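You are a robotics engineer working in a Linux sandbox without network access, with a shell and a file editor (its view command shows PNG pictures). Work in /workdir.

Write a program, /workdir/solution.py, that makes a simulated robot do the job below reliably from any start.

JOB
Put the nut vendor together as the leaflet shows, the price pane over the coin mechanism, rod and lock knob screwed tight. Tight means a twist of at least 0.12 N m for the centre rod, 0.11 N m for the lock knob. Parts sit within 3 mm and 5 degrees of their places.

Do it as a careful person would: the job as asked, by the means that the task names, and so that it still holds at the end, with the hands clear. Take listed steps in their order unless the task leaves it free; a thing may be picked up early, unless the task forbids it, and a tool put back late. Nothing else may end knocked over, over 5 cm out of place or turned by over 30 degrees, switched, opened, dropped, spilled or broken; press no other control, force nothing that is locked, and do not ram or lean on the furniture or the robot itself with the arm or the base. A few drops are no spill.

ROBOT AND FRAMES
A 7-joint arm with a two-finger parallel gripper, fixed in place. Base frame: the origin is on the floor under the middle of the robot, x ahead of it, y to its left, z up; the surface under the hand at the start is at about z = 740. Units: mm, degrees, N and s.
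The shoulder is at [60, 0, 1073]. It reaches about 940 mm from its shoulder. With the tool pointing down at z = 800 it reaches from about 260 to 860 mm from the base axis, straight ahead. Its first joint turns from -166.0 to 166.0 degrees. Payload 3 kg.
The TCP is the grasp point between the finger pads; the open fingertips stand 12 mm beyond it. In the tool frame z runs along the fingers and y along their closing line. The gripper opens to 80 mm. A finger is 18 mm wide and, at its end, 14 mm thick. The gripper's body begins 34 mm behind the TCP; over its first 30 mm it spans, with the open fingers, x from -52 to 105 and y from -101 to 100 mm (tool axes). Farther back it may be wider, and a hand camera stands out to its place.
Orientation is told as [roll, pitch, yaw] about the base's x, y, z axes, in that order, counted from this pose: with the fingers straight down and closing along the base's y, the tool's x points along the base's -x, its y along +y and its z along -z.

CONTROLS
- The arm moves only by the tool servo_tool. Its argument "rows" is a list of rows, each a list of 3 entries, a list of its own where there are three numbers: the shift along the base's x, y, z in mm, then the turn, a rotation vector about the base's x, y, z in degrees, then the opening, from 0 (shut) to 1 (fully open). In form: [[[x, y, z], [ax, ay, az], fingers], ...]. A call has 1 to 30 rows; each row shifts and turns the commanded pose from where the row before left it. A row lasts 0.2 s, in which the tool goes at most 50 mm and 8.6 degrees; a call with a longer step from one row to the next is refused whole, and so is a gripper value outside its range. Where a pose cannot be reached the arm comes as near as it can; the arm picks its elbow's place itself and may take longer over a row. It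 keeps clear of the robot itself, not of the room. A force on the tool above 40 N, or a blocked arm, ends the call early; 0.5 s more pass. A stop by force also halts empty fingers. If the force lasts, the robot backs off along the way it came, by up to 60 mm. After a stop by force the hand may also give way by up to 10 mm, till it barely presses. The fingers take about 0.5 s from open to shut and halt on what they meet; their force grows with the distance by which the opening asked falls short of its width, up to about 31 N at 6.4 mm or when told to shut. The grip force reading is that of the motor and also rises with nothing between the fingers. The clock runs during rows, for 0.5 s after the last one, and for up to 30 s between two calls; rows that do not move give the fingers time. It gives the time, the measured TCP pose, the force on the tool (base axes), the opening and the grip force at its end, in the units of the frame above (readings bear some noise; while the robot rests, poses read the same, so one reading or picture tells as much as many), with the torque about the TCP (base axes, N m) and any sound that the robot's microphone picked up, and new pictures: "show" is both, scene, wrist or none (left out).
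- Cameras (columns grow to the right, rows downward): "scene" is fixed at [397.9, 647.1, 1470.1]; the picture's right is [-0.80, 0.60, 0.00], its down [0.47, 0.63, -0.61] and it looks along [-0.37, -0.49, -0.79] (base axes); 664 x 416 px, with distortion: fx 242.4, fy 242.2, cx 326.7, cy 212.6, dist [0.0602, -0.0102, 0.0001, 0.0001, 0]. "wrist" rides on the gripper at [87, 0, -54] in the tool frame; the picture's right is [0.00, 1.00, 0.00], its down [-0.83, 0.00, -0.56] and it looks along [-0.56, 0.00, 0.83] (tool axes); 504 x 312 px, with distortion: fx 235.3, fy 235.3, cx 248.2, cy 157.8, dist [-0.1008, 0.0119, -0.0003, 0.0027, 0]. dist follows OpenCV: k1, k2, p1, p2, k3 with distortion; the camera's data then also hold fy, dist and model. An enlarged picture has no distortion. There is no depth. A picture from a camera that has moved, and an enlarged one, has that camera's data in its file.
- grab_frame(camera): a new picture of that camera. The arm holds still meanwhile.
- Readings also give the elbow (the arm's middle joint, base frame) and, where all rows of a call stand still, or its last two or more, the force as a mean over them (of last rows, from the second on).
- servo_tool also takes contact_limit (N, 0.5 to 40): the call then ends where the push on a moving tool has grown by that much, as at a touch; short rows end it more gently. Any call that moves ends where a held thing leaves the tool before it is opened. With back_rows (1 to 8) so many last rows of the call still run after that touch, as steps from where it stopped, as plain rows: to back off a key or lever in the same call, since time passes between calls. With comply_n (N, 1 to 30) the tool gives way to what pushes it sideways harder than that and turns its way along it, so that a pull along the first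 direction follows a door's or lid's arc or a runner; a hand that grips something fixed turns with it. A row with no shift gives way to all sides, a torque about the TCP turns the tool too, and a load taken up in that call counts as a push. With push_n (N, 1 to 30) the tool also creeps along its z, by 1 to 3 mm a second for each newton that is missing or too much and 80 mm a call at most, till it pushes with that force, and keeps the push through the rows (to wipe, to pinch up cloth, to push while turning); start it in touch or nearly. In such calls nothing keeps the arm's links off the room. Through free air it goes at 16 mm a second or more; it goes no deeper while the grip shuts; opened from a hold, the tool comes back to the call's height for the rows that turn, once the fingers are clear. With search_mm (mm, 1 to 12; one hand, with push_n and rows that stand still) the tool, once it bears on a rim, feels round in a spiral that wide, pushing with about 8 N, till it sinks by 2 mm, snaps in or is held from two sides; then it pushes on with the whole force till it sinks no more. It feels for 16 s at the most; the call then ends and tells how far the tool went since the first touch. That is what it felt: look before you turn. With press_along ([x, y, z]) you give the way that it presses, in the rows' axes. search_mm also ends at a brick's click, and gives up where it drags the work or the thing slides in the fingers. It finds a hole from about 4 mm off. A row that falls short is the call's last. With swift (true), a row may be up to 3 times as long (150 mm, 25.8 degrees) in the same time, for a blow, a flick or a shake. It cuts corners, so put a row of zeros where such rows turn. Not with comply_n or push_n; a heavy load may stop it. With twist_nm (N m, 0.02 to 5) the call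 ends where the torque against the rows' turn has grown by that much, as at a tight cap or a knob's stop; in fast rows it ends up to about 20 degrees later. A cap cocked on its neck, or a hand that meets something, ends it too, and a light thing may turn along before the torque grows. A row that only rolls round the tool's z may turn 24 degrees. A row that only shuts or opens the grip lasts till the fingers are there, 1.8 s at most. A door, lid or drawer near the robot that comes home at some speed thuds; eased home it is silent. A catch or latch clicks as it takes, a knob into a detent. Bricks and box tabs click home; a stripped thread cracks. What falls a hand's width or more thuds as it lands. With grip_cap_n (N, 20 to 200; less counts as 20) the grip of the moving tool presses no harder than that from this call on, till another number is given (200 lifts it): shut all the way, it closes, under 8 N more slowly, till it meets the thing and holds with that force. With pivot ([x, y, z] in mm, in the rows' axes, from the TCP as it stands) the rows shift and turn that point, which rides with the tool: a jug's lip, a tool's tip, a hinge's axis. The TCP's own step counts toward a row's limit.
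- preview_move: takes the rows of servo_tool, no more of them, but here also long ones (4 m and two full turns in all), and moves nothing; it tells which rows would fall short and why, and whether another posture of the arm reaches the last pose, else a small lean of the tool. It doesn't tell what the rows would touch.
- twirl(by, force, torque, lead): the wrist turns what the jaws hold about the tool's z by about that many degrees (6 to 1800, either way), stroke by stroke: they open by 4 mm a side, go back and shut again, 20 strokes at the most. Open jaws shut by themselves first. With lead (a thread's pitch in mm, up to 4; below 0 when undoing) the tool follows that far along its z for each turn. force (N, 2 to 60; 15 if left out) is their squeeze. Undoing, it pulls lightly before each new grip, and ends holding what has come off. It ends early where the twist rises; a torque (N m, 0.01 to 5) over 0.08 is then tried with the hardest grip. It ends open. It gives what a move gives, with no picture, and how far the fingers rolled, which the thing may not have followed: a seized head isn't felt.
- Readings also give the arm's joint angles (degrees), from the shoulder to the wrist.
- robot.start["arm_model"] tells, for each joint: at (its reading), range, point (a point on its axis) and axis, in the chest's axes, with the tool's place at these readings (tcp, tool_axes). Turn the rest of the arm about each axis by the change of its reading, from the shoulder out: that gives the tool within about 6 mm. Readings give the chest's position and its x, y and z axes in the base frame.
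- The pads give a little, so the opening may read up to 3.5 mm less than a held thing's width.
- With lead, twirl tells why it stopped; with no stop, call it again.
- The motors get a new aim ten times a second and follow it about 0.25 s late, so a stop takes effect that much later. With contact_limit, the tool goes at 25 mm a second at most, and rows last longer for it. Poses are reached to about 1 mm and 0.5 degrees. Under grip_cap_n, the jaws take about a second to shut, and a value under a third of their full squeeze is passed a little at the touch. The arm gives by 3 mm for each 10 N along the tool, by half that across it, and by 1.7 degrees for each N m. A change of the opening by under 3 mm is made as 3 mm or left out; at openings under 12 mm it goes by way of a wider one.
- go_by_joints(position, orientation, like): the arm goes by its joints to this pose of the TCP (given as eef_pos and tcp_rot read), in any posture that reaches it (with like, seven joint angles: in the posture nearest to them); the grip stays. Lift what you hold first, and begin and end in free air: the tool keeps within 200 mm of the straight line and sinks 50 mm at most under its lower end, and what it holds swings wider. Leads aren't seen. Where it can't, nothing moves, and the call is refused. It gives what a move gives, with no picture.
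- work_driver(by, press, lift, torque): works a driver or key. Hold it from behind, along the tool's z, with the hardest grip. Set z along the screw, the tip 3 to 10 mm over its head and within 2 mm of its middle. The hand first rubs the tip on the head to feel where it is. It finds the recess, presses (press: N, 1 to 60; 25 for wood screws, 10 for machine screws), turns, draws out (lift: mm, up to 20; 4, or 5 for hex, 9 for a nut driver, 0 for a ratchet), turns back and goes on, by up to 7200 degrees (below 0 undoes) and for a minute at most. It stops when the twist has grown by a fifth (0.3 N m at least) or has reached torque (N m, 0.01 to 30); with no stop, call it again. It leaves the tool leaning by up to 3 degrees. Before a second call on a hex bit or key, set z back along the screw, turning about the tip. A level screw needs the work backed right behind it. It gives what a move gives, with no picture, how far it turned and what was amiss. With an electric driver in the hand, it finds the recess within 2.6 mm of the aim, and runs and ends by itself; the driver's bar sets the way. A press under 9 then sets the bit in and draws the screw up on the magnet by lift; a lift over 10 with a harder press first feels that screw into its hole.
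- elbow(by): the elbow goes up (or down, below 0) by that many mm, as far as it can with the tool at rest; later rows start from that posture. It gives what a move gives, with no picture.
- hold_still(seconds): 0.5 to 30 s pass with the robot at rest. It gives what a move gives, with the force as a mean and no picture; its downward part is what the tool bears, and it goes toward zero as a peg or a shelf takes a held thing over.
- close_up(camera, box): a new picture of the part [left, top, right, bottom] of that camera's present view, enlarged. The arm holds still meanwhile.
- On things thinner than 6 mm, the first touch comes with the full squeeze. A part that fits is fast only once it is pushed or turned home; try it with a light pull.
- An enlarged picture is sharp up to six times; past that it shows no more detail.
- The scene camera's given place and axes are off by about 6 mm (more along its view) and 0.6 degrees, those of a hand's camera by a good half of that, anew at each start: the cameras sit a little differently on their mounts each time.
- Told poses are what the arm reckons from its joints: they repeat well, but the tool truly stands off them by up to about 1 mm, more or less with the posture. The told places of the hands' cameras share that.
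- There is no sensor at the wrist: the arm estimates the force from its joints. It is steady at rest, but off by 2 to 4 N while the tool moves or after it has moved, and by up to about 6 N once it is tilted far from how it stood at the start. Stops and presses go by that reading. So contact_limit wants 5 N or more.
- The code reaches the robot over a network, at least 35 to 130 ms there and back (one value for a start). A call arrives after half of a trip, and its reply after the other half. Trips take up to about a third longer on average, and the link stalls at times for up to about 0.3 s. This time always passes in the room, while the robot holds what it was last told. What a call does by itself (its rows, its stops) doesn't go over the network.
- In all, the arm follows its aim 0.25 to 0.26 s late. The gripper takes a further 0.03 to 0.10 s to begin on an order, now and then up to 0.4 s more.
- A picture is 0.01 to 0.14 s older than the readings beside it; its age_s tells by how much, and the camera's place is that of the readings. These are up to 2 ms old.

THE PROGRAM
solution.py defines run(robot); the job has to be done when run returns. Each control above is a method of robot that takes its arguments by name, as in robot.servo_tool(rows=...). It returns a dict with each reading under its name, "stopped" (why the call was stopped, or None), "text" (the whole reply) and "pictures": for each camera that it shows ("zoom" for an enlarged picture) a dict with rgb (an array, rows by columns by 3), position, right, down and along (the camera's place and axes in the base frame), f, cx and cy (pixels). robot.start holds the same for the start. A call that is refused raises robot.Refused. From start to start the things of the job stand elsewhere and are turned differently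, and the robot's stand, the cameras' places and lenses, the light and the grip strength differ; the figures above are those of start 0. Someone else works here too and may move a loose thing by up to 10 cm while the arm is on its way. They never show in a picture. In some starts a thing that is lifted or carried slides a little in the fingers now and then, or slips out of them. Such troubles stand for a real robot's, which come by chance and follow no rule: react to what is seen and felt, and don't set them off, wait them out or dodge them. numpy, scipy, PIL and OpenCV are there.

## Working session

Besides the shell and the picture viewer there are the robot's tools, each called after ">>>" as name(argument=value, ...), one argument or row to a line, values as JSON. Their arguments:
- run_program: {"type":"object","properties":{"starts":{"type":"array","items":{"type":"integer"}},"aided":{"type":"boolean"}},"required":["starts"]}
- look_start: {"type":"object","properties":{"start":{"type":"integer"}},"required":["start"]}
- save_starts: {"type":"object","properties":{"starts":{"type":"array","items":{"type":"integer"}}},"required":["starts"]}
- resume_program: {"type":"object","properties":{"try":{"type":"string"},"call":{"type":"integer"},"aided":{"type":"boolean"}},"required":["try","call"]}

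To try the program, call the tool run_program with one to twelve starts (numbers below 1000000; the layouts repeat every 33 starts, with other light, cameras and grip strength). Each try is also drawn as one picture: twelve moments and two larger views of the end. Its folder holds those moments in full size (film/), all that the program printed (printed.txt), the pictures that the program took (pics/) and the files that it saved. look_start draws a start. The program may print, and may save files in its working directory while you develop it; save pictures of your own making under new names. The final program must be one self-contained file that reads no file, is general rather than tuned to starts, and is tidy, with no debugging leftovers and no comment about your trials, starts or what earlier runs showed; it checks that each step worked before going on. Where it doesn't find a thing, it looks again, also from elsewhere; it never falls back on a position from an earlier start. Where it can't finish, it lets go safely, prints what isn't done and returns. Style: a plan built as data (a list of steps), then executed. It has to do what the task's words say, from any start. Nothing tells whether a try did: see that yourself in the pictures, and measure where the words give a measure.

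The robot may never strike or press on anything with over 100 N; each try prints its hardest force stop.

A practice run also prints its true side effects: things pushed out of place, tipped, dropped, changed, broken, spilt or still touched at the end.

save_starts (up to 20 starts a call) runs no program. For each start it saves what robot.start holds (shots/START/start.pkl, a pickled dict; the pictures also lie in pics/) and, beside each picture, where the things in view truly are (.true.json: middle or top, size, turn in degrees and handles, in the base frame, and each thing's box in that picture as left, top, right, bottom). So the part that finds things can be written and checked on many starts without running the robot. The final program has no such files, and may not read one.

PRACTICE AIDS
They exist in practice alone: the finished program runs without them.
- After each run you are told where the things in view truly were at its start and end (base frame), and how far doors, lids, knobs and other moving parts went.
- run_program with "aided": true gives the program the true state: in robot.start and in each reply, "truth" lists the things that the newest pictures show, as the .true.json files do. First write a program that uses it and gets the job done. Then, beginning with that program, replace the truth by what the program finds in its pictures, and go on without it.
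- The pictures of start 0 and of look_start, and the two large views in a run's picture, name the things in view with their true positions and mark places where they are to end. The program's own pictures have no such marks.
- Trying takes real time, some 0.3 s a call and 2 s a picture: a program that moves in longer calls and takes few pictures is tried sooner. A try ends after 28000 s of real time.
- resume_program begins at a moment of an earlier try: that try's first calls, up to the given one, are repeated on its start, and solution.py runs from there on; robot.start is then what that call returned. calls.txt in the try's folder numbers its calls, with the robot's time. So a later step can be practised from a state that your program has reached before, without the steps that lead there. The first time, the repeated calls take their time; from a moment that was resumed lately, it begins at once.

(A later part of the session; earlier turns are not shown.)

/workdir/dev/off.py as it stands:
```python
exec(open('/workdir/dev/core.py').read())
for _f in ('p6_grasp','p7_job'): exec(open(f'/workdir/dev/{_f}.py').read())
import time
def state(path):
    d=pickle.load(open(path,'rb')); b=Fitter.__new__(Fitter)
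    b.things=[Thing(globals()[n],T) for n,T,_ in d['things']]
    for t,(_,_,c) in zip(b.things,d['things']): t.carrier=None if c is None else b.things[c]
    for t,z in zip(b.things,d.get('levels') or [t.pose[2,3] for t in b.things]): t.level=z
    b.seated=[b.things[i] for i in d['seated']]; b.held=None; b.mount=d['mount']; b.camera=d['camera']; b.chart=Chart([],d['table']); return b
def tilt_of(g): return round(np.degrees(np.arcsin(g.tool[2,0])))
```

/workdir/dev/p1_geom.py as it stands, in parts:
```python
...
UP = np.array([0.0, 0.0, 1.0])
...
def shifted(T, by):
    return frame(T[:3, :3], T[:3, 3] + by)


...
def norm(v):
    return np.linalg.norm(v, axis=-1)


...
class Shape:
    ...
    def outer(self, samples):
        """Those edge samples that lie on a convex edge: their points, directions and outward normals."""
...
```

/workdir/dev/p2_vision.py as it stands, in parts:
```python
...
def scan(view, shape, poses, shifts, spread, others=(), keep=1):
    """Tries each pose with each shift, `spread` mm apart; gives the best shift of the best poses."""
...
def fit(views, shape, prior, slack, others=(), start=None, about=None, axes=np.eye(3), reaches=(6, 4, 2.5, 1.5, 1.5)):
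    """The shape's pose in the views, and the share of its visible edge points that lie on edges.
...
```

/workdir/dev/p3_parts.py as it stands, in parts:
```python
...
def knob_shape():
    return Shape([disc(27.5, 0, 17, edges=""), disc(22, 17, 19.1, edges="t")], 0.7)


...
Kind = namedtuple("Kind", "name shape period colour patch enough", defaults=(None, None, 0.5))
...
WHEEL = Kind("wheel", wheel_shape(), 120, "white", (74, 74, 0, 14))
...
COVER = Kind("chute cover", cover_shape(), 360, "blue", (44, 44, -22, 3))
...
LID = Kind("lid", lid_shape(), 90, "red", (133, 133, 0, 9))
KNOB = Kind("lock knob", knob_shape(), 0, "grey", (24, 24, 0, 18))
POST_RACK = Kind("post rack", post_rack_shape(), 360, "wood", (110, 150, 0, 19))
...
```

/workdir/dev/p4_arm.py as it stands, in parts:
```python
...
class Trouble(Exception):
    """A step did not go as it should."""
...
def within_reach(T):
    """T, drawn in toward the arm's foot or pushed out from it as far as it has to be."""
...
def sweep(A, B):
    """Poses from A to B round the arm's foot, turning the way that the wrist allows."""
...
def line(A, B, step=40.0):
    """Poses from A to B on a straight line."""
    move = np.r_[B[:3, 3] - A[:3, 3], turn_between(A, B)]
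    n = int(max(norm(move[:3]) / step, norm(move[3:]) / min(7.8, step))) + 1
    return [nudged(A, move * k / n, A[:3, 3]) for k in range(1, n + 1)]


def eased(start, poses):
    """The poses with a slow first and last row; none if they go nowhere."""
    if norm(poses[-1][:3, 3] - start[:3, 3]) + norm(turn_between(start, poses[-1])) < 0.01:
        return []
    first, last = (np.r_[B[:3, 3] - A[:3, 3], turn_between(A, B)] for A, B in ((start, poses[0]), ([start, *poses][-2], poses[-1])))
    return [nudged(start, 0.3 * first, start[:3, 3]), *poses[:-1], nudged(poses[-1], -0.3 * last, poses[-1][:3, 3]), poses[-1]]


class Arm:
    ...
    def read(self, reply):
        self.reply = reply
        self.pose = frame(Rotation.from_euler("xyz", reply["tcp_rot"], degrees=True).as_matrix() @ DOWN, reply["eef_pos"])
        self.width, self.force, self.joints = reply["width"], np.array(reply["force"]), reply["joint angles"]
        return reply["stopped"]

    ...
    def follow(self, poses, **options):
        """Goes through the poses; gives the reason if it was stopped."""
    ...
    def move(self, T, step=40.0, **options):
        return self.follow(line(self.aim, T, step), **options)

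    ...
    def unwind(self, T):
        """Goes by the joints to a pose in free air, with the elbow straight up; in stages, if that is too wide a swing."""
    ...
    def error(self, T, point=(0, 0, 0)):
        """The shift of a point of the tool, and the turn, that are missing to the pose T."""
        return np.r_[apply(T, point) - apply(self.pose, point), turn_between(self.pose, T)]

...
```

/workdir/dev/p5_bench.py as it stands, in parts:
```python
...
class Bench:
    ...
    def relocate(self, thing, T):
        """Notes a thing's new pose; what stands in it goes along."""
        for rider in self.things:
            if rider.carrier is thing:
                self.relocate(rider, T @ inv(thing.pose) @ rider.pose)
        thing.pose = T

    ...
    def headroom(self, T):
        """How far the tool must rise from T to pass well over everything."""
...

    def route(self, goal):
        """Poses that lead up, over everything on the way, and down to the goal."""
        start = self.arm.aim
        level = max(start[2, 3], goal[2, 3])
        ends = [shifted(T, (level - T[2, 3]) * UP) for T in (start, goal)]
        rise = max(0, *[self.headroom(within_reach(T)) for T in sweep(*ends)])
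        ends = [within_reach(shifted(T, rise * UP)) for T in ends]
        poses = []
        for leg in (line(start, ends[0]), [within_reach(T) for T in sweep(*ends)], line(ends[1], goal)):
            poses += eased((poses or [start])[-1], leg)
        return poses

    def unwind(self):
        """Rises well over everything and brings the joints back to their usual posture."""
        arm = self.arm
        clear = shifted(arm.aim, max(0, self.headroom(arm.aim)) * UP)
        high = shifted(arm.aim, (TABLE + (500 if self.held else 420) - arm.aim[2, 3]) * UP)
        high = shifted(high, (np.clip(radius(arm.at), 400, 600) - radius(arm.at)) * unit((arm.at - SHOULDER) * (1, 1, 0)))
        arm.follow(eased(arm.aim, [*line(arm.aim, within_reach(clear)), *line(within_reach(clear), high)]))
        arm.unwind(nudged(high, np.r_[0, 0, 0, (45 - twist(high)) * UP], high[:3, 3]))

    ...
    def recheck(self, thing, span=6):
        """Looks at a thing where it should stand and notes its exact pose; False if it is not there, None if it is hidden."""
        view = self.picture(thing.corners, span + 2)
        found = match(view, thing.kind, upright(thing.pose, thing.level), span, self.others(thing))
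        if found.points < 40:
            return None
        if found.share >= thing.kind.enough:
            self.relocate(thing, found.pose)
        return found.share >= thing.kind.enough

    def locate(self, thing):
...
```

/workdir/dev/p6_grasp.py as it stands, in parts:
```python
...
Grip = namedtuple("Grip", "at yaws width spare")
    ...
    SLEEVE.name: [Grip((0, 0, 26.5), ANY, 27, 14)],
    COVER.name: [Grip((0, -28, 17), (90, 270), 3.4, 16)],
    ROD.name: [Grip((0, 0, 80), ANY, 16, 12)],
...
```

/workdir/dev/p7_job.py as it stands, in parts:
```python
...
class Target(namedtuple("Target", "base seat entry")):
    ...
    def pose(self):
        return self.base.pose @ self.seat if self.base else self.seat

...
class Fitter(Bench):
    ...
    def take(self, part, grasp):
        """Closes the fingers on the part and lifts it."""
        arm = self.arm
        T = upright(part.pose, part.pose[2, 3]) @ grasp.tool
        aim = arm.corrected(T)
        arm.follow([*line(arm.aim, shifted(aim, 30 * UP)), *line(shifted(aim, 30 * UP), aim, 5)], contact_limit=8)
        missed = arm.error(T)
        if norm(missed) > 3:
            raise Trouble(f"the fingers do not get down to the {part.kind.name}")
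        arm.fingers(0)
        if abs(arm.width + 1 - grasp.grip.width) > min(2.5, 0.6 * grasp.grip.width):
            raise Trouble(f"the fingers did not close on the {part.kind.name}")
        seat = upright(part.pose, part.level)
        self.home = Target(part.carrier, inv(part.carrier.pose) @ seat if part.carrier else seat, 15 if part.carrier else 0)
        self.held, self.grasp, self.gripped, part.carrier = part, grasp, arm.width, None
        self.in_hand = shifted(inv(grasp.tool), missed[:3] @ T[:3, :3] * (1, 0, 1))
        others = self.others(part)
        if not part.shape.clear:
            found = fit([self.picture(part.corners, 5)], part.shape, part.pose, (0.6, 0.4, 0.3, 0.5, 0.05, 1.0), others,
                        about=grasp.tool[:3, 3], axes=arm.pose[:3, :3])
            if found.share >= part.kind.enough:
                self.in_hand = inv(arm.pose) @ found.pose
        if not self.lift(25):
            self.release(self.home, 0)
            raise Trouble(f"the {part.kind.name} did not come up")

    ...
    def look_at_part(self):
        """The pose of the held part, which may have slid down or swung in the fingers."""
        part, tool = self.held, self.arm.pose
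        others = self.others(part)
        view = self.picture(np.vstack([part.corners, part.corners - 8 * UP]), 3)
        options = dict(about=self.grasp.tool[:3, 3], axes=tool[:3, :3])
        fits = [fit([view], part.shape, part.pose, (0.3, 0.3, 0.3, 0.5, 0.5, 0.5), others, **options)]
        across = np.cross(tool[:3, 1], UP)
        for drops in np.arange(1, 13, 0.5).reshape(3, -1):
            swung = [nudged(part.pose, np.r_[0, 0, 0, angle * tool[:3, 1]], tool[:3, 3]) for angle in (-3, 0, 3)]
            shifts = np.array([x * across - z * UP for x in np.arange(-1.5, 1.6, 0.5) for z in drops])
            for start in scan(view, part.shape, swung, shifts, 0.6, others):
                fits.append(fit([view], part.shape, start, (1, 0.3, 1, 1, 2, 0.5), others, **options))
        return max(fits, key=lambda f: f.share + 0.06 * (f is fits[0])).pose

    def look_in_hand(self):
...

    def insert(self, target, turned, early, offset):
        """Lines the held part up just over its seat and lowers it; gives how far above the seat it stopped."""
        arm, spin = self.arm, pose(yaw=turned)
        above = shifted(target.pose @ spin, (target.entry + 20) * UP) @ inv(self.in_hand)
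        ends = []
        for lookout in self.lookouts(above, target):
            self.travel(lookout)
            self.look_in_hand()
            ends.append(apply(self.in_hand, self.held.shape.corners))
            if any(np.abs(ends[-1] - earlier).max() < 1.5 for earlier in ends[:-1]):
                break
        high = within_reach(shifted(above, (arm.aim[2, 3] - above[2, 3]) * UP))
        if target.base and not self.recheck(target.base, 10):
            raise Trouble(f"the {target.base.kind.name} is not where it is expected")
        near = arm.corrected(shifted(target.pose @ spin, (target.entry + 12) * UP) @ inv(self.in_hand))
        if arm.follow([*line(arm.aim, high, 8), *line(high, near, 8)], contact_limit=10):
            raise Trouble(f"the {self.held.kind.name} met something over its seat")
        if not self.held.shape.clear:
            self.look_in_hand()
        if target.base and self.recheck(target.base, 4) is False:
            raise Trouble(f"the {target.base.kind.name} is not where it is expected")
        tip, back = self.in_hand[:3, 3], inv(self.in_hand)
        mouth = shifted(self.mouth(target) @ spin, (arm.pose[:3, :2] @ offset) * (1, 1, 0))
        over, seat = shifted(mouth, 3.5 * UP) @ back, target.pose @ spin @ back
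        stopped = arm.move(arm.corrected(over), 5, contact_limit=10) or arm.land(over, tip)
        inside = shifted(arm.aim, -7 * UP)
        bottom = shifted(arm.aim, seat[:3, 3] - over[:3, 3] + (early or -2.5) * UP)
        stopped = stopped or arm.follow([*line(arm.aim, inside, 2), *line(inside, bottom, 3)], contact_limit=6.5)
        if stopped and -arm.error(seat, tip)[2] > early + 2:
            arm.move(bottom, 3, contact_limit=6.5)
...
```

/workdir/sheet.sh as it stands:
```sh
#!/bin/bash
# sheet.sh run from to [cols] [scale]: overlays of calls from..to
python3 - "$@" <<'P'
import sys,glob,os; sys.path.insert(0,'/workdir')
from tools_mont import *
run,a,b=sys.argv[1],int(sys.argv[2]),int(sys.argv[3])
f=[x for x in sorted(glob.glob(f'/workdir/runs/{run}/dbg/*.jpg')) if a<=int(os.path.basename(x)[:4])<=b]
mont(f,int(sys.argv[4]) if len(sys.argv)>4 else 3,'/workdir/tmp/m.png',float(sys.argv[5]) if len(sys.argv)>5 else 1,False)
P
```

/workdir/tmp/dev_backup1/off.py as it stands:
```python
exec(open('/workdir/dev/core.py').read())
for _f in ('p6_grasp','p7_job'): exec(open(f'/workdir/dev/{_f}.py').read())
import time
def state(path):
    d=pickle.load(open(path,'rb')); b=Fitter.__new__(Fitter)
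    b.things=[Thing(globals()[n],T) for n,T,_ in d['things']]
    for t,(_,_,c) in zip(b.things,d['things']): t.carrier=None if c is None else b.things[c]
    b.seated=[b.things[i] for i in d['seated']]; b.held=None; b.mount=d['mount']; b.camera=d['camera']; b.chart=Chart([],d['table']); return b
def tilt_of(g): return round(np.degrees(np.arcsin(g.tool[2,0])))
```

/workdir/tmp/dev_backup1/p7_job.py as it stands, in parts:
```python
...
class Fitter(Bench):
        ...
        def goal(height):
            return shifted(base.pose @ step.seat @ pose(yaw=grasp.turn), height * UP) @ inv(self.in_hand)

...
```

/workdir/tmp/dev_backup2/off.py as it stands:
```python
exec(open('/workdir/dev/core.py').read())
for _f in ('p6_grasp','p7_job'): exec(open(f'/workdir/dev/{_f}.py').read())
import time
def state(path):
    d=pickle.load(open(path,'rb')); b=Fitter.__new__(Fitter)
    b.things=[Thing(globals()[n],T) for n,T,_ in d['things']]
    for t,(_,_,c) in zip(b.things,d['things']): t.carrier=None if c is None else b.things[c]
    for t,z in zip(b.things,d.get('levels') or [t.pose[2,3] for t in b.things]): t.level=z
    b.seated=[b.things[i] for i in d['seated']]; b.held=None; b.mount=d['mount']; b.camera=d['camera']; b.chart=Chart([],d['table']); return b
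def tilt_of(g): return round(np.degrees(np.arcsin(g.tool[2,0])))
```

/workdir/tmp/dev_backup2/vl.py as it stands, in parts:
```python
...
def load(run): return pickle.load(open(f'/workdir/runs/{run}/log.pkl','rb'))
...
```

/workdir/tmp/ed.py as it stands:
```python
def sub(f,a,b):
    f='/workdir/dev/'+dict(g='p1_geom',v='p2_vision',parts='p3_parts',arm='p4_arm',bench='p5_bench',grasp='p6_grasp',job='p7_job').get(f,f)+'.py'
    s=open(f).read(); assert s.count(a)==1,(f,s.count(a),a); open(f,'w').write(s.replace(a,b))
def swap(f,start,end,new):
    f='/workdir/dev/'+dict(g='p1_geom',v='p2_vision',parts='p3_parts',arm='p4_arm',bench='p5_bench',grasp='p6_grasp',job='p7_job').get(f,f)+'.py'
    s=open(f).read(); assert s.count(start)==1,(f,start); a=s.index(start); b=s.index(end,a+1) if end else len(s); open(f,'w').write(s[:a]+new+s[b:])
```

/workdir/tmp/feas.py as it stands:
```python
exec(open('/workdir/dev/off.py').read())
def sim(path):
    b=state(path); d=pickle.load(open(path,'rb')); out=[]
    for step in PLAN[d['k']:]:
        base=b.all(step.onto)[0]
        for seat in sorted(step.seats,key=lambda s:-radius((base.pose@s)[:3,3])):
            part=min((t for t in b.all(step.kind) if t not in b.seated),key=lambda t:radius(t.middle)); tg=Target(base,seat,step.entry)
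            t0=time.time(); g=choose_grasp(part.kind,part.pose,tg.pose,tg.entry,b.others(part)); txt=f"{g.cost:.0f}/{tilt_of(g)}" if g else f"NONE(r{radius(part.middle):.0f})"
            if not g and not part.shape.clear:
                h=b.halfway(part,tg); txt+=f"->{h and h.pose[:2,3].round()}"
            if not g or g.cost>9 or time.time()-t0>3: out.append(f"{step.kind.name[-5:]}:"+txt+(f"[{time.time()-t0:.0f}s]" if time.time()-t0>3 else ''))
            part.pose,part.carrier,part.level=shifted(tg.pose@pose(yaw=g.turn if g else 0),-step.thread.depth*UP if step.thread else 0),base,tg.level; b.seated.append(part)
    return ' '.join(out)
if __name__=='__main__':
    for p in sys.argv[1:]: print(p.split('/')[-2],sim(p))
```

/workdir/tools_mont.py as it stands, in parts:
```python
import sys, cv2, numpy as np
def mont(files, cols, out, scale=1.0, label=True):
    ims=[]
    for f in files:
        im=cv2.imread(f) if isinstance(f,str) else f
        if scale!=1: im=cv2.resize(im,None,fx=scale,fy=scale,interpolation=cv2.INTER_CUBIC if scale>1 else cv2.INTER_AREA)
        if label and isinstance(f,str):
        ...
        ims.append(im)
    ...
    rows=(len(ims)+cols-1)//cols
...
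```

```bash
cd /workdir && for r in runs/036_start11 runs/036_start9 runs/036_start8 runs/036_start2 runs/036_start3 runs/036_start4 runs/035_start5 runs/035_start12; do echo $r; awk '/STEP 10/{f=1} /STEP 11/{f=0} f' $r/log.txt | grep -E "approach|recheck DECK|insert|inhand" | head -7; done
```

```text
runs/036_start11
  #472 approach cost 10.2 at(0, 0, 23) tilt -16 tw 19>-20 st 707 early 0
    478 inhand LID 0.80/339 at [346.8 574.1 985.4] -45.0 d [ 0.09  0.64 -0.37] [ 0.1  0.1 -0. ]
    479 recheck DECK 0.57/87 at [315.2 543.3 818. ] -44.8 d [-1.84 -1.41 -0.09] [0.  0.  0.2]
    481 inhand LID 0.78/339 at [314.3 543.6 978.2] -45.0 d [-0.26 -0.12  0.43] [-0.1  0.1 -0. ]
    482 recheck DECK 0.26/68 at [312.6 544.7 818.1] -50.0 d [-2.61  1.34  0.02] [-0.   0.  -5.2]
  #486 insert JAM left 27.2 off(0, 0) F[ 1.5  2.5 -2.5]
    489 inhand LID 0.78/338 at [344.7 572.  985. ] -44.9 d [-0.35 -0.18  0.27] [ 0.2 -0.1  0.1]
runs/036_start9
  #468 approach cost 2.6 at(0, 0, 23) tilt 0 tw 23>-17 st 684 early 0
    474 inhand LID 0.86/362 at [344.7 499.5 986.4] 44.7 d [-0.15 -0.18  0.1 ] [-0.3 -0.1 -0. ]
    475 recheck DECK 0.56/148 at [318.3 474.5 818.1] -45.6 d [0.24 0.2  0.02] [-0.  -0.  -0.3]
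    477 inhand LID 0.85/361 at [318.4 474.6 977.7] 44.2 d [-0.32  0.04 -0.05] [ 0.1 -0.1 -0.1]
    478 recheck DECK 0.71/202 at [317.3 473.7 818.1] -45.3 d [-1.06 -0.85  0.01] [ 0.  -0.1  0.3]
  #481 insert left 0.2 off(0, 0) F[-1.1 -0.6  0.5]
runs/036_start8
  #502 approach cost 0.9 at(0, 0, 23) tilt 0 tw 21>23 st 458 early 0
    511 recheck DECK 0.89/396 at [530.8 191.8 818.5] -45.1 d [0.03 0.13 0.4 ] [-0.   0.  -0.1]
  #514 approach cost 1.5 at(0, 0, 23) tilt 0 tw 110>23 st 458 early 0
    520 inhand LID 0.85/362 at [557.5 218.2 985.9] -45.1 d [ 0.77  0.72 -0.42] [0.2 0.  0. ]
    521 recheck DECK 0.81/153 at [531.4 192.  817.8] -45.5 d [ 0.6   0.17 -0.31] [-0.  -0.  -0.4]
    523 inhand LID 0.86/361 at [530.9 193.  977.9] -45.5 d [-0.12 -0.13  0.42] [ 0.1  0.1 -0.1]
    524 recheck DECK 0.80/182 at [530.8 191.8 818. ] -45.1 d [-0.55 -0.14 -0.06] [ 0.  -0.   0.5]
runs/036_start2
  #466 approach cost 1.0 at(0, 0, 23) tilt 0 tw -45>14 st 584 early 0
    472 inhand LID 0.88/360 at [591.6 321.5 986.7] 44.4 d [-0.24 -0.54 -0.21] [0.1 0.2 0.1]
    473 recheck DECK 0.72/180 at [565.8 296.8 818.4] -45.0 d [0.03 0.09 0.29] [-0.   0.   0.3]
    475 inhand LID 0.88/360 at [565.9 297.3 977.4] 45.3 d [ 0.09  0.36 -0.13] [0.  0.1 0. ]
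    476 recheck DECK 0.74/228 at [566.1 296.9 818. ] -45.2 d [ 0.25  0.08 -0.11] [ 0.1 -0.1 -0.1]
  #480 insert left 0.1 off(0, 0) F[ 0.8  1.3 -0.3]
runs/036_start3
  #487 approach cost 0.7 at(0, 0, 23) tilt 0 tw -4>10 st 567 early 0
    493 inhand LID 0.83/370 at [557.1 359.6 985.7] 135.3 d [-0.02  0.23 -0.24] [0.2 0.  0.1]
    494 recheck DECK 0.55/145 at [532.9 333.4 818.4] -46.7 d [1.62 0.4  0.27] [-0.  -0.  -1.8]
    496 inhand LID 0.84/368 at [533.2 333.7 977.8] 133.4 d [0.28 0.27 0.29] [-0.1 -0.1 -0. ]
    497 recheck DECK 0.70/200 at [531.4 332.9 818. ] -45.0 d [-1.5  -0.53 -0.07] [ 0.1 -0.1  1.8]
  #500 insert left 0.6 off(0, 0) F[-0.8 -0.8 -0.7]
runs/036_start4
  #448 approach cost 0.9 at(0, 0, 23) tilt 0 tw -21>28 st 500 early 0
    454 inhand LID 0.85/364 at [590.6 180.8 985.9] 44.6 d [ 0.29 -0.1  -0.08] [-0.1  0.1  0.1]
    455 recheck DECK 0.62/151 at [565.  155.8 818.1] -44.9 d [0.28 0.58 0.02] [ 0.  -0.   0.3]
    457 inhand LID 0.89/364 at [564.4 155.6 977.9] 45.6 d [-0.01 -0.11 -0.07] [0.1 0.1 0. ]
    458 recheck DECK 0.85/217 at [565.2 155.2 818. ] -45.2 d [ 0.18 -0.57 -0.12] [ 0.1 -0.1 -0.2]
  #461 insert left 0.4 off(0, 0) F[-1.   2.7 -1.1]
runs/035_start5
  #445 approach cost 0.9 at(0, 0, 23) tilt 0 tw 31>-15 st 663 early 0
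    454 recheck DECK 0.81/373 at [460.6 109.6 818.1] -90.0 d [ 0.78 -0.46 -0.01] [0.  0.  0.1]
  #461 approach cost 1.1 at(0, 0, 23) tilt 0 tw -64>-15 st 634 early 0
    467 inhand LID 0.84/360 at [497.4 109.1 985.4] 180.0 d [ 0.07 -0.14 -0.23] [-0.  -0.1 -0. ]
    468 recheck DECK 0.78/144 at [460.8 109.5 818.2] -89.9 d [ 0.2  -0.07  0.11] [-0.  -0.   0.1]
    470 inhand LID 0.86/359 at [460.6 109.9 978.6] -180.0 d [-0.04 -0.1   0.3 ] [ 0.2 -0.  -0.1]
    471 recheck DECK 0.73/186 at [459.9 109.7 818.1] -89.8 d [-0.95  0.19 -0.02] [-0.  -0.1  0.1]
runs/035_start12
  #471 approach cost 0.9 at(0, 0, 23) tilt 0 tw -28>17 st 484 early 0
    476 recheck DECK 0.81/389 at [ 262.2 -387.8  818.2] -135.4 d [ 0.12 -0.18  0.15] [ 0.  0. -0.]
  #478 approach cost 1.1 at(0, 0, 23) tilt 0 tw 62>17 st 483 early 0
    484 inhand LID 0.85/359 at [ 287.4 -413.4  985.9] -45.4 d [-0.24  0.28 -0.21] [-0.2 -0.1 -0.1]
    485 recheck DECK 0.72/159 at [ 262.5 -387.4  818.1] -135.1 d [0.28 0.39 0.02] [-0.   0.1  0.3]
    487 inhand LID 0.85/354 at [ 263.8 -387.5  978.2] -45.3 d [-0.02  0.18  0.17] [ 0. -0.  0.]
    488 recheck DECK 0.76/200 at [ 262.3 -387.7  818. ] -135.4 d [-0.18 -0.28 -0.1 ] [-0.1 -0.1 -0.3]
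```

```bash
cd /workdir && ls shots/3/ shots/3/pics; python3 - <<'P'
import json,glob,pickle,numpy as np
for run in sorted(glob.glob('runs/030_start*')+glob.glob('runs/035*')+glob.glob('runs/036*')):
    k=run.split('start')[1]
    try: d=pickle.load(open(run+'/state0.pkl','rb'))
    except Exception as e: continue
    t=json.load(open(glob.glob(f'shots/{k}/pics/*scene*.true.json')[0]))
    if run.endswith('030_start0'): print(str(t)[:700])
    P=np.array([T[:2,3] for n,T,c in d['things']])
    items=t if isinstance(t,list) else t.get('things',t)
    out=[]
    for it in items:
        p=np.array((it.get('middle') or it.get('top') or it.get('position'))[:2]); dd=np.linalg.norm(P-p,axis=1).min()
        if dd>4: out.append((it['name'],round(dd)))
    print(run,out)
P
```

```text
shots/3/:
pics
start.pkl

shots/3/pics:
000_scene.json
000_scene.png
000_scene.true.json
000_wrist.json
000_wrist.png
000_wrist.true.json
{'time_s': 0.0, 'things': [{'name': 'coin drawer', 'centre': [486.0, 70.0, 775.0], 'size': [116.0, 41.0, 70.0], 'yaw': 26.0, 'tilt': 0, 'foot_top_z': [740.0, 810.0], 'box': [178, 229, 219, 268]}, {'name': 'coin mechanism', 'centre': [433.0, 140.0, 762.0], 'size': [60.0, 38.0, 44.0], 'yaw': 10.0, 'tilt': 0, 'foot_top_z': [740.0, 784.0], 'box': [212, 245, 235, 266]}, {'name': 'hopper deck', 'centre': [479.0, 472.0, 761.0], 'size': [130.0, 130.0, 43.0], 'yaw': 42.0, 'tilt': 0, 'foot_top_z': [740.0, 783.0], 'box': [220, 326, 291, 402]}, {'name': 'portion wheel', 'centre': [345.0, 214.0, 752.0], 'size': [82.0, 82.0, 24.0], 'yaw': 84.0, 'tilt': 0, 'foot_top_z': [740.0, 764.0], 'box': [247, 247, 27Traceback (most recent call last):
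  File "<stdin>", line 12, in <module>
TypeError: 'NoneType' object is not subscriptable
```

```bash
cd /workdir && python3 - <<'P'
import json,glob,pickle,numpy as np
for run in sorted(glob.glob('runs/030_start*')+glob.glob('runs/035*')+glob.glob('runs/036*')):
    k=run.split('start')[1]
    try: d=pickle.load(open(run+'/state0.pkl','rb'))
    except Exception as e: continue
    t=json.load(open(glob.glob(f'shots/{k}/pics/*scene*.true.json')[0]))
    P=np.array([T[:2,3] for n,T,c in d['things']])
    out=[]
    for it in t['things']:
        p=np.array(it['centre'][:2]); dd=np.linalg.norm(P-p,axis=1).min()
        if dd>3 and not ('cover' in it['name'] and 17<dd<22): out.append((it['name'],round(dd)))
    print(run,len(t['things']),out)
P
./sheet.sh 036_start3 493 497 2 1
```

```text
runs/030_start0 16 []
runs/030_start1 16 []
runs/030_start2 16 []
runs/030_start4 16 []
runs/035_start12 16 []
runs/035_start2 16 []
runs/035_start5 16 []
runs/036_start11 16 []
runs/036_start2 16 []
runs/036_start3 16 []
runs/036_start4 16 []
runs/036_start6 16 [('clear pane', 4), ('clear pane', 3), ('clear pane', 4), ('price pane', 3)]
runs/036_start7 16 []
runs/036_start8 16 []
runs/036_start9 16 []
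```

View /workdir/tmp/m.png

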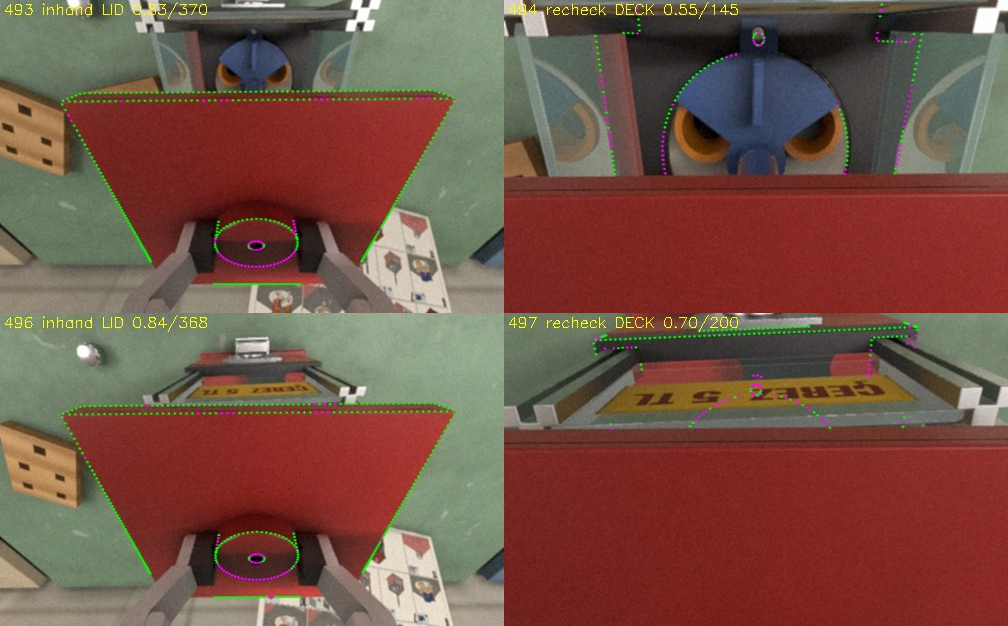

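```bash
cd /workdir && awk '/STEP 11/{f=1} f' runs/036_start6/log.txt | head -40 | cut -c1-170; grep -n "slipped" runs/03[56]*/log.txt | cut -c1-120; grep -h "KNOB" runs/03[056]*/log.txt | awk '{print $2,$4}' | sort | awk '{s[$1]=s[$1]" "$2} END{for(k in s) print k,s[k]}' | cut -c1-700
```

```text
STEP 11 lock knob after call 592 clock 1089 real 1365
    594 recheck KNOB 0.95/99 at [ 662.5 -567.7  740. ] 50.0 d [ 0.04 -1.22  0.01] [ 0. -0. -0.]
  #594 approach cost 10.0 at(0, 0, 15) tilt 28 tw 153>4 st 683 early 0
    597 take KNOB 0.98/99 at [ 662.8 -567.8  740.4] 50.0 d [-0.1  -0.31  0.51] [ 0.  -0.1 -0.1]
  #598 take width 27.0 F[ 2.7 -2.   0.4]
   #599 stop: stopped in row 6: the held thing left the tool; the commanded pose is 
TROUBLE the arm was stopped on its way (stopped in row 6: the held thing left the tool; the commanded pose is now the measured one)
    603 recheck LID 1.00/315 at [ 458.5 -138.8  932. ] -0.4 d [-0.01  0.66  0.1 ] [ 0. -0.  0.]
    605 recheck KNOB 0.09/99 at [ 663.2 -565.9  740. ] 50.0 d [ 0.7   1.78 -0.01] [-0. -0.  0.]
  #609 unwind [-42.   6.  -2.  98.   2.  74. -46.]
    611 inspect KNOB 0.15/99 at [ 306.8 -765.6  740. ] 30.0 d [-17.16   2.39   0.  ] [ 0.  0. -0.]
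    612 inspect KNOB 0.36/99 at [ 276.  -786.8  740. ] 30.0 d [-12.02 -14.75  -0.02] [ 0. -0.  0.]
    614 inspect KNOB 0.33/99 at [ 747.4 -573.7  740. ] 10.0 d [-0.62 -1.67 -0.02] [0. 0. 0.]
    616 inspect KNOB 0.62/16 at [ 679.  -280.2  740. ] 20.0 d [ -8.96 -24.2   -0.01] [ 0. -0.  0.]
    618 inspect KNOB 0.31/99 at [ 242.2 -786.9  740. ] 30.0 d [-13.83 -14.88  -0.01] [ 0. -0.  0.]
    619 inspect KNOB 0.12/99 at [ 376.2 -787.   740. ] 70.0 d [  4.18 -14.97   0.  ] [-0. -0. -0.]
    621 inspect KNOB 0.72/18 at [ 679. -280.  740.] 10.0 d [-25.04  11.99  -0.  ] [-0. -0.  0.]
    625 inspect KNOB 0.32/99 at [ 246.5 -270.3  740. ] 40.0 d [-5.48 13.74 -0.  ] [-0. -0.  0.]
    627 inspect KNOB 0.36/99 at [ 739.9 -589.7  740. ] 10.0 d [-4.13 -1.7  -0.03] [0. 0. 0.]
    629 inspect KNOB 0.22/99 at [ 238.9 -233.6  740. ] 80.0 d [-13.15  18.4   -0.01] [-0.  0.  0.]
    631 inspect KNOB 0.45/64 at [ 396.8 -200.1  740. ] 10.0 d [28.84  7.92 -0.  ] [0. 0. 0.]
    633 inspect KNOB 0.19/99 at [722.6 502.5 740. ] 50.0 d [-17.43  10.51   0.01] [-0.  0. -0.]
    635 inspect KNOB 0.21/99 at [ 321.  -457.7  740. ] 10.0 d [ 5.01 14.25 -0.  ] [0. 0. 0.]
    639 inspect KNOB 0.33/99 at [ 269.6 -786.1  740. ] 50.0 d [ 13.62 -26.13  -0.02] [-0. -0.  0.]
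    641 inspect KNOB 0.70/20 at [ 678.9 -280.   740. ] 40.0 d [-25.11 -24.     0.  ] [-0.  0. -0.]
    643 inspect KNOB 0.18/99 at [ 246.2 -620.7  740. ] 10.0 d [-5.82 11.29  0.  ] [-0. -0. -0.]
    645 inspect KNOB 0.27/99 at [ 248.8 -269.1  740. ] 30.0 d [ 0.75 18.93 -0.02] [ 0. -0.  0.]
    647 inspect KNOB 0.10/99 at [ 243.4 -557.9  740. ] 80.0 d [-8.58 -9.89  0.01] [-0.  0. -0.]
    649 inspect KNOB 0.32/99 at [ 249.  -266.2  740. ] 20.0 d [  1.03 -22.17  -0.  ] [ 0. -0.  0.]
    651 inspect KNOB 0.13/99 at [ 244.1 -521.2  740. ] 60.0 d [ -7.87 -21.21   0.01] [-0. -0. -0.]
  #661 unwind [ 25. -21.  24. 124.  -6.  89. -44.]
  #665 unwind [ 64. -21.  25. 124.  -5.  90. -45.]
  #677 unwind [-64.  14.  -5.  85.  -8.  91. -42.]
    679 inspect KNOB 0.22/99 at [ 240.7 -231.   740. ] 40.0 d [-11.29  24.97  -0.  ] [ 0. -0.  0.]
    681 inspect KNOB 0.43/60 at [751.6 304.7 740. ] 50.0 d [-12.36 -19.28   0.  ] [ 0.  0. -0.]
  #683 unwind [ 26.  10.  -0.  92.  -4.  83. -43.]
    685 inspect KNOB 0.44/36 at [ 682.9 -280.4  740. ] 50.0 d [-13.14 -28.39   0.03] [ 0. -0. -0.]
    687 inspect KNOB 0.61/57 at [823.  321.9 740.1] 10.0 d [-1.02 -2.09  0.06] [ 0. -0. -0.]
  #687 seek SEEK lock knob [823. 322. 750.]
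  #687 halfway HALFWAY None
runs/036_start6/log.txt:34:TROUBLE the coin mechanism slipped out
recheck  0.09/99 0.85/99 0.95/99 0.95/99 0.99/99 0.99/99 0.99/99 0.99/99 0.99/99 0.99/99 1.00/99 1.00/99
inspect  0.10/99 0.12/99 0.13/99 0.15/99 0.18/99 0.19/99 0.21/99 0.22/99 0.22/99 0.27/99 0.31/99 0.32/99 0.32/99 0.33/99 0.33/99 0.36/99 0.36/99 0.43/60 0.44/36 0.45/64 0.61/57 0.62/16 0.70/20 0.72/18 0.95/99 0.97/99 0.97/99 0.97/99 0.97/99 0.98/99 0.98/99 0.98/99 0.98/99 0.99/99 1.00/99 1.00/99 1.00/99 1.00/99 1.00/99 1.00/99
sits  0.02/99 0.03/99 0.04/99 0.04/99 0.04/99 0.05/99 0.05/99 0.06/99 0.06/99 0.07/99 0.08/99 0.08/99 0.10/99 0.11/99 0.11/99 0.11/99 0.11/99 0.13/99 0.13/99 0.14/99 0.15/99 0.15/99 0.15/99 0.15/99 0.15/99 0.15/99 0.16/99 0.16/99 0.16/99 0.16/99 0.16/99 0.17/99 0.18/99 0.18/99 0.20/99 0.21/99 0.21/99 0.21/99 0.22/99 0.25/99 0.27/99 0.29/99 0.39/99 0.46/99 0.51/99 0.52/99 0.94/99 0.94/99 0.95/99 0.98/99 0.98/99 0.99/99 0.99/99 0.99/99 0.99/99 0.99/99 0.99/99 0.99/99 0.99/99 0.99/99 0.99/99 0.99/99 0.99/99 0.99/99 0.99/99 0.99/99 1.00/99 1.00/99 1.00/99 1.00/99 1.00/99 1.00/99
take  0.26/99 0.89/99 0.97/99 0.98/99 0.99/99 0.99/99 0.99/99 0.99/99 0.99/99 1.00/99
inhand  0.85/99 0.86/99 0.86/99 0.87/99 0.89/99 0.91/99 0.92/99 0.93/99 0.94/99 0.95/99 0.96/99 0.97/99 0.97/99 0.98/99 0.98/99 0.98/99 0.99/99 0.99/99 0.99/99 0.99/99 1.00/99 1.00/99
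```

```bash
cd /workdir && python3 - <<'P'
from tools_mont import mont
mont([f'shots/{k}/pics/000_scene.png' for k in (10,13,14,16,18,19)],2,'tmp/m.png',1,False)
P
```

```text
(no output)
```

View /workdir/tmp/m.png

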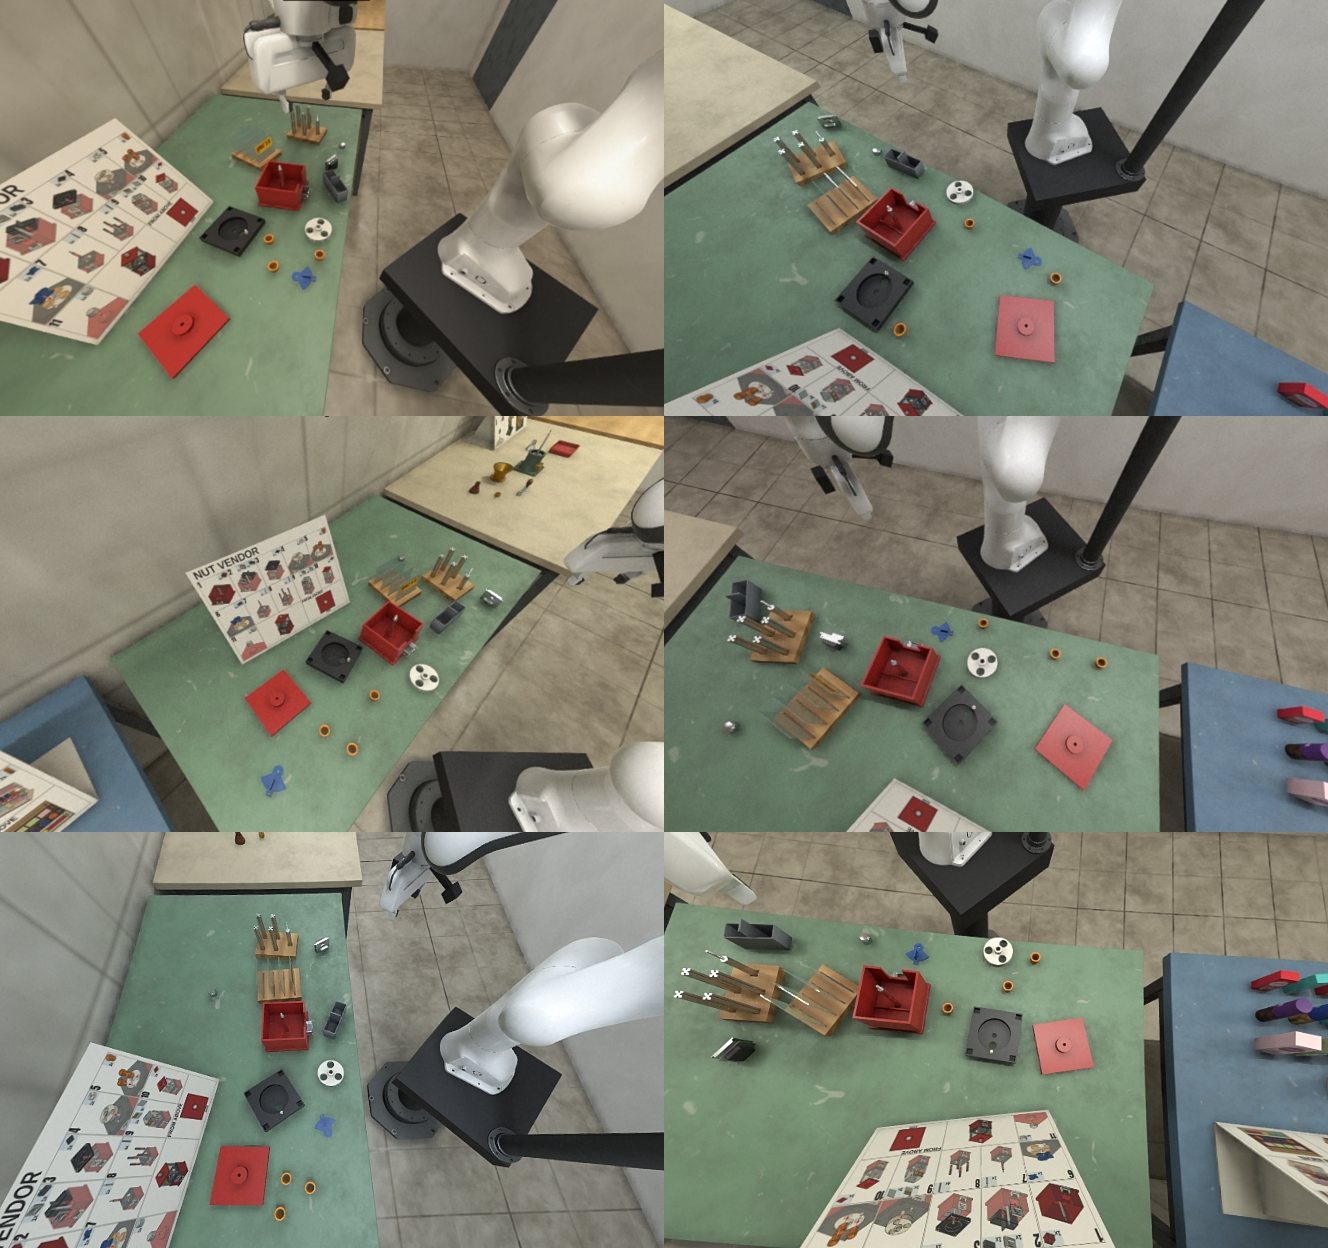

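```bash
cd /workdir && cp -r dev tmp/dev_backup3 && cat > tmp/e1.py <<'P'
exec(open('/workdir/tmp/ed.py').read())
swap('bench','    def route(self, goal):','    def unwind(self):','''    def route(self, goal):
        """Poses that lead up, over everything on the way, and down to the goal; a load climbs only where it must."""
        start = self.arm.aim
        level = max(start[2, 3], goal[2, 3])
        ends = [shifted(T, (level - T[2, 3]) * UP) for T in (start, goal)]
        path = [ends[0], *sweep(*ends)]
        rises = np.maximum.accumulate([start[2, 3] - level, *[self.headroom(within_reach(T)) for T in path[1:]], 0])
        climbs = (45 if self.held else 0) * np.arange(len(path))
        path = [within_reach(shifted(T, (rises[k + 1:] - climbs[:len(path) - k]).max() * UP)) for k, T in enumerate(path)]
        across = [T for A, B in zip(path, path[1:]) for T in line(A, B, 48)]
        poses = []
        for leg in (line(start, path[0]), across, line(path[-1], goal)):
            poses += eased((poses or [start])[-1], leg)
        return poses

''')
sub('bench','''        if found.points < 40:
            return None
        if found.share >= thing.kind.enough:
            self.relocate(thing, found.pose)
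        return found.share >= thing.kind.enough
''','''        if found.points < 40 or (self.held and found.points < 250 and found.share < 0.8):
            return None
        if found.share < thing.kind.enough:
            return False
        self.relocate(thing, found.pose)
        return True
''')
sub('job','''        if target.base and not self.recheck(target.base, 10):
            raise Trouble(f"the {target.base.kind.name} is not where it is expected")
''','''        self.confirm(target.base, 10)
''')
sub('job','''        if target.base and self.recheck(target.base, 4) is False:
            raise Trouble(f"the {target.base.kind.name} is not where it is expected")
''','''        self.confirm(target.base, 4)
''')
sub('job','''    def insert(self, target, turned, early, offset):''','''    def confirm(self, base, span):
        if base and self.recheck(base, span) is False:
            raise Trouble(f"the {base.kind.name} is not where it is expected")

    def insert(self, target, turned, early, offset):''')
sub('job','''        arm.follow([*line(arm.aim, shifted(aim, 30 * UP)), *line(shifted(aim, 30 * UP), aim, 5)], contact_limit=8)
''','''        stopped = arm.follow([*line(arm.aim, shifted(aim, 30 * UP), 8), *line(shifted(aim, 30 * UP), aim, 5)], contact_limit=8)
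        if stopped and arm.error(T)[2] < -25:
            arm.move(aim, 5, contact_limit=8)
''')
sub('job','''        return max(fits, key=lambda f: f.share + 0.06 * (f is fits[0])).pose
''','''        if part.kind in (WHEEL, LID):
            spun = [part.pose @ pose(yaw=yaw) for yaw in range(-16, 17, 2)]
            for start in scan(view, part.shape, spun, np.outer(np.arange(0, 7, 0.5), -UP), 0.8, others):
                fits.append(fit([view], part.shape, start, (0.5, 0.3, 1, 1, 1, 2), others, **options))
        return max(fits, key=lambda f: f.share + 0.06 * (f is fits[0])).pose
''')
sub('job','''which may have slid down or swung in the fingers''','''which may have slid down, swung or spun in the fingers''')
sub('parts','''KNOB = Kind("lock knob", knob_shape(), 0, "grey", (24, 24, 0, 18))''','''KNOB = Kind("lock knob", knob_shape(), 0, "grey", (24, 24, 0, 18), 0.7)''')
sub('grasp','''    COVER.name: [Grip((0, -28, 17), (90, 270), 3.4, 16)],''','''    COVER.name: [Grip((0, -28, 17), (90, 270), 3.4, 16), Grip((0, -28, 17), (0, 180), 21.2, 12)],''')
P
python3 tmp/e1.py && python3 tmp/feas.py runs/036_start7/state0.pkl runs/036_start6/state0.pkl; awk '/STEP 3/{f=1} /STEP 4/{f=0} f' runs/036_start8/log.txt | cut -c1-150 | head -24;  awk '/STEP 3/{f=1} /STEP 4/{f=0} f' runs/036_start6/log.txt | cut -c1-150 | grep -E "take|inhand|approach|sits (T|F)|TROUBLE|sits WHEEL 0.[89]"
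```

```text
036_start7 anism:13/-28 cover:NONE(r360)->[ 280. -381.] post:10/34 post:15/40
036_start6 anism:10/34 cover:NONE(r388)->[289. 328.]  knob:10/28
STEP 3 wheel after call 127 clock 229 real 205
    129 recheck WHEEL 0.94/473 at [424.5  60.1 740.2] 153.0 d [0.58 0.06 0.18] [ 0. -0. -0.]
  #129 approach cost 1.3 at(0, 0, 27) tilt 0 tw -6>23 st 298 early 0
    132 take WHEEL 0.95/375 at [424.3  60.5 740.3] 153.1 d [-0.22  0.38  0.06] [-0.1 -0.   0.2]
  #133 take width 20.4 F[-1.3 -0.5 -2.3]
    135 inhand WHEEL 0.75/379 at [549.1 209.4 887.2] -165.0 d [ 0.44 -0.18 -0.41] [0.1 0.1 0.3]
    136 recheck DECK 0.87/405 at [530.8 191.6 818.1] -45.0 d [-0.09  0.38 -0.02] [-0.  -0.   0.1]
    138 inhand WHEEL 0.74/380 at [530.3 190.9 880. ] -164.5 d [ 0.16 -0.11 -0.01] [-0.  -0.   0.6]
    139 recheck DECK 0.92/425 at [530.8 191.5 817.9] -45.0 d [ 0.07 -0.17 -0.19] [ 0.  -0.   0.1]
  #145 land [-0.1  -0.35 -0.22  0.16 -0.13  0.01]
  #146 insert left 0.2 off(0, 0) F[-1.2 -1.2  4.9]
    150 sits WHEEL 0.92/394 at [531.2 192.2 828.9] -158.9 d [0.33 0.77 0.08] [ 0.1 -0.1  6.1]
    150 sits WHEEL 0.92/395 at [531.1 192.2 828.9] -158.9 d [ 0.31  0.75 -2.88] [ 0.1 -0.1  6.1]
    150 sits WHEEL 0.66/391 at [531.8 192.7 829.9] -159.1 d [ 0.95  1.26 -4.92] [ 1.7 -2.4  5.9]
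    150 sits WHEEL 0.36/404 at [531.1 192.3 834.7] -165.5 d [ 0.24  0.86 -4.07] [ 1.2  0.2 -0.5]
    152 sits WHEEL 1.00/378 at [530.8 192.  828.3] -158.8 d [-0.07  0.51 -0.47] [-0.3 -0.3  6.2]
    152 sits WHEEL 0.99/378 at [530.7 191.9 828.5] -158.8 d [-0.07  0.48 -3.34] [-0.4 -0.3  6.2]
    152 sits WHEEL 0.99/378 at [530.7 191.9 828.6] -158.8 d [-0.08  0.46 -6.21] [-0.4 -0.3  6.2]
    152 sits WHEEL 0.69/387 at [531.1 192.9 834.8] -159.0 d [ 0.26  1.41 -4.02] [ 3.1 -1.3  5.9]
  #152 sits False
TROUBLE the wheel does not sit on its seat
    156 recheck DECK 0.95/555 at [530.5 191.8 818.2] -44.9 d [-0.32  0.32  0.12] [-0.  0.  0.]
    157 sits WHEEL 0.95/377 at [530.5 192.1 828.3] -158.8 d [ 0.02  0.37 -0.83] [0.3 0.1 6.1]
    157 sits WHEEL 0.94/377 at [530.5 192.1 828.4] -158.8 d [-0.    0.36 -3.74] [0.2 0.2 6.1]
  #146 approach cost 2.3 at(0, 0, 27) tilt 0 tw 18>19 st 263 early 0
    149 take WHEEL 0.95/373 at [ 302.6 -226.2  740.6] 125.3 d [0.47 0.45 0.68] [ 0.  -0.1 -0.2]
  #150 take width 20.5 F[ 2.7 -0.5 -1.4]
    152 inhand WHEEL 0.73/381 at [ 483.6 -137.   888.3] 150.0 d [ 0.1   0.31 -0.24] [0.2 0.2 0. ]
    155 inhand WHEEL 0.73/375 at [ 458.5 -140.4  880.4] 149.3 d [ 0.23 -0.12 -0.1 ] [-0.1 -0.  -0.2]
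    167 sits WHEEL 0.94/397 at [ 459.1 -139.4  829.1] 142.0 d [0.16 0.01 0.  ] [-0.  -0.1 -7.6]
    169 sits WHEEL 0.99/377 at [ 458.1 -139.2  828. ] 142.1 d [-0.88  0.16 -1.06] [ 0.2  0.1 -7.5]
    169 sits WHEEL 0.99/378 at [ 458.  -139.2  828.2] 142.1 d [-0.91  0.14 -3.93] [ 0.   0.2 -7.5]
  #169 sits False
TROUBLE the wheel does not sit on its seat
    174 sits WHEEL 0.99/387 at [ 458.6 -138.8  828.5] 142.0 d [-0.06 -0.13 -0.7 ] [-0.1  0.1 -7.7]
    174 sits WHEEL 0.99/387 at [ 458.6 -138.8  828.7] 142.0 d [-0.08 -0.12 -3.58] [-0.1  0.1 -7.7]
    174 sits WHEEL 0.99/387 at [ 458.6 -138.8  828.8] 142.0 d [-0.1  -0.12 -6.46] [-0.1  0.2 -7.7]
    176 sits WHEEL 0.95/377 at [ 458.4 -139.5  828.5] 142.1 d [-0.26 -0.82 -0.73] [ 0.5  0.1 -7.7]
    176 sits WHEEL 0.95/377 at [ 458.4 -139.5  828.6] 142.1 d [-0.28 -0.84 -3.62] [ 0.4  0.2 -7.7]
  #176 sits False
  #178 approach cost 1.7 at(0, 0, 27) tilt 0 tw -34>-26 st 335 early 0
    181 take WHEEL 0.91/250 at [ 459.5 -139.7  829.2] 141.8 d [ 0.14 -0.08  0.14] [ 0.   0.  -0.2]
  #182 take width 20.5 F[1.3 0.  0.8]
    184 inhand WHEEL 0.89/343 at [ 472.  -151.6  888. ] 148.3 d [-0.08  0.48  0.61] [ 0.3  0.3 -0.9]
    187 inhand WHEEL 0.89/343 at [ 459.2 -139.4  880.8] 149.8 d [ 0.09  0.3  -0.35] [ 0.   0.1 -0. ]
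    194 sits WHEEL 0.93/400 at [ 458.6 -139.7  829. ] 143.3 d [-0.36 -0.14 -0.05] [-0.1 -0.1 -6.3]
    196 sits WHEEL 0.99/364 at [ 457.7 -139.6  828.4] 143.4 d [-1.19 -0.03 -0.71] [ 0.1  0.1 -6.2]
    196 sits WHEEL 0.98/368 at [ 457.7 -139.7  828.5] 143.4 d [-1.21 -0.05 -3.57] [ 0.   0.2 -6.2]
  #196 sits False
TROUBLE the wheel does not sit on its seat
    201 sits WHEEL 0.98/381 at [ 458.5 -139.1  828.6] 143.3 d [-0.41 -0.29 -0.65] [-0.1  0.1 -6.4]
    201 sits WHEEL 0.98/381 at [ 458.5 -139.1  828.7] 143.3 d [-0.43 -0.28 -3.53] [-0.   0.2 -6.4]
    201 sits WHEEL 0.98/379 at [ 458.4 -139.1  828.8] 143.3 d [-0.45 -0.27 -6.42] [-0.   0.2 -6.4]
    203 sits WHEEL 0.98/358 at [ 457.9 -139.6  828.4] 143.3 d [-0.93 -0.82 -0.87] [ 0.   0.1 -6.5]
    203 sits WHEEL 0.98/387 at [ 457.9 -139.7  828.5] 143.3 d [-0.97 -0.86 -3.72] [-0.2  0.2 -6.5]
  #203 sits False
  #205 approach cost 2.0 at(0, 0, 27) tilt 0 tw 73>-41 st 334 early 0
    208 take WHEEL 0.88/269 at [ 458.5 -138.6  829.4] 141.5 d [-0.19  0.54  0.38] [-0.  -0.1 -2. ]
  #209 take width 20.8 F[ 2.4 -0.5 -0.6]
    211 inhand WHEEL 0.86/349 at [ 463.2 -148.9  888.2] 29.7 d [-0.66  0.12  0.29] [-0.3 -0.1 -0.1]
    214 inhand WHEEL 0.87/359 at [ 459.1 -138.2  880.5] 29.4 d [ 0.09  0.35 -0.05] [-0.1 -0.   0. ]
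    228 sits WHEEL 0.91/401 at [ 459.3 -139.8  828.9] 30.3 d [ 0.46 -0.41 -0.3 ] [ 0.  -0.   0.6]
    228 sits WHEEL 0.92/382 at [ 459.3 -139.7  829. ] 30.3 d [ 0.44 -0.38 -3.26] [ 0.  -0.   0.6]
  #228 sits True
```

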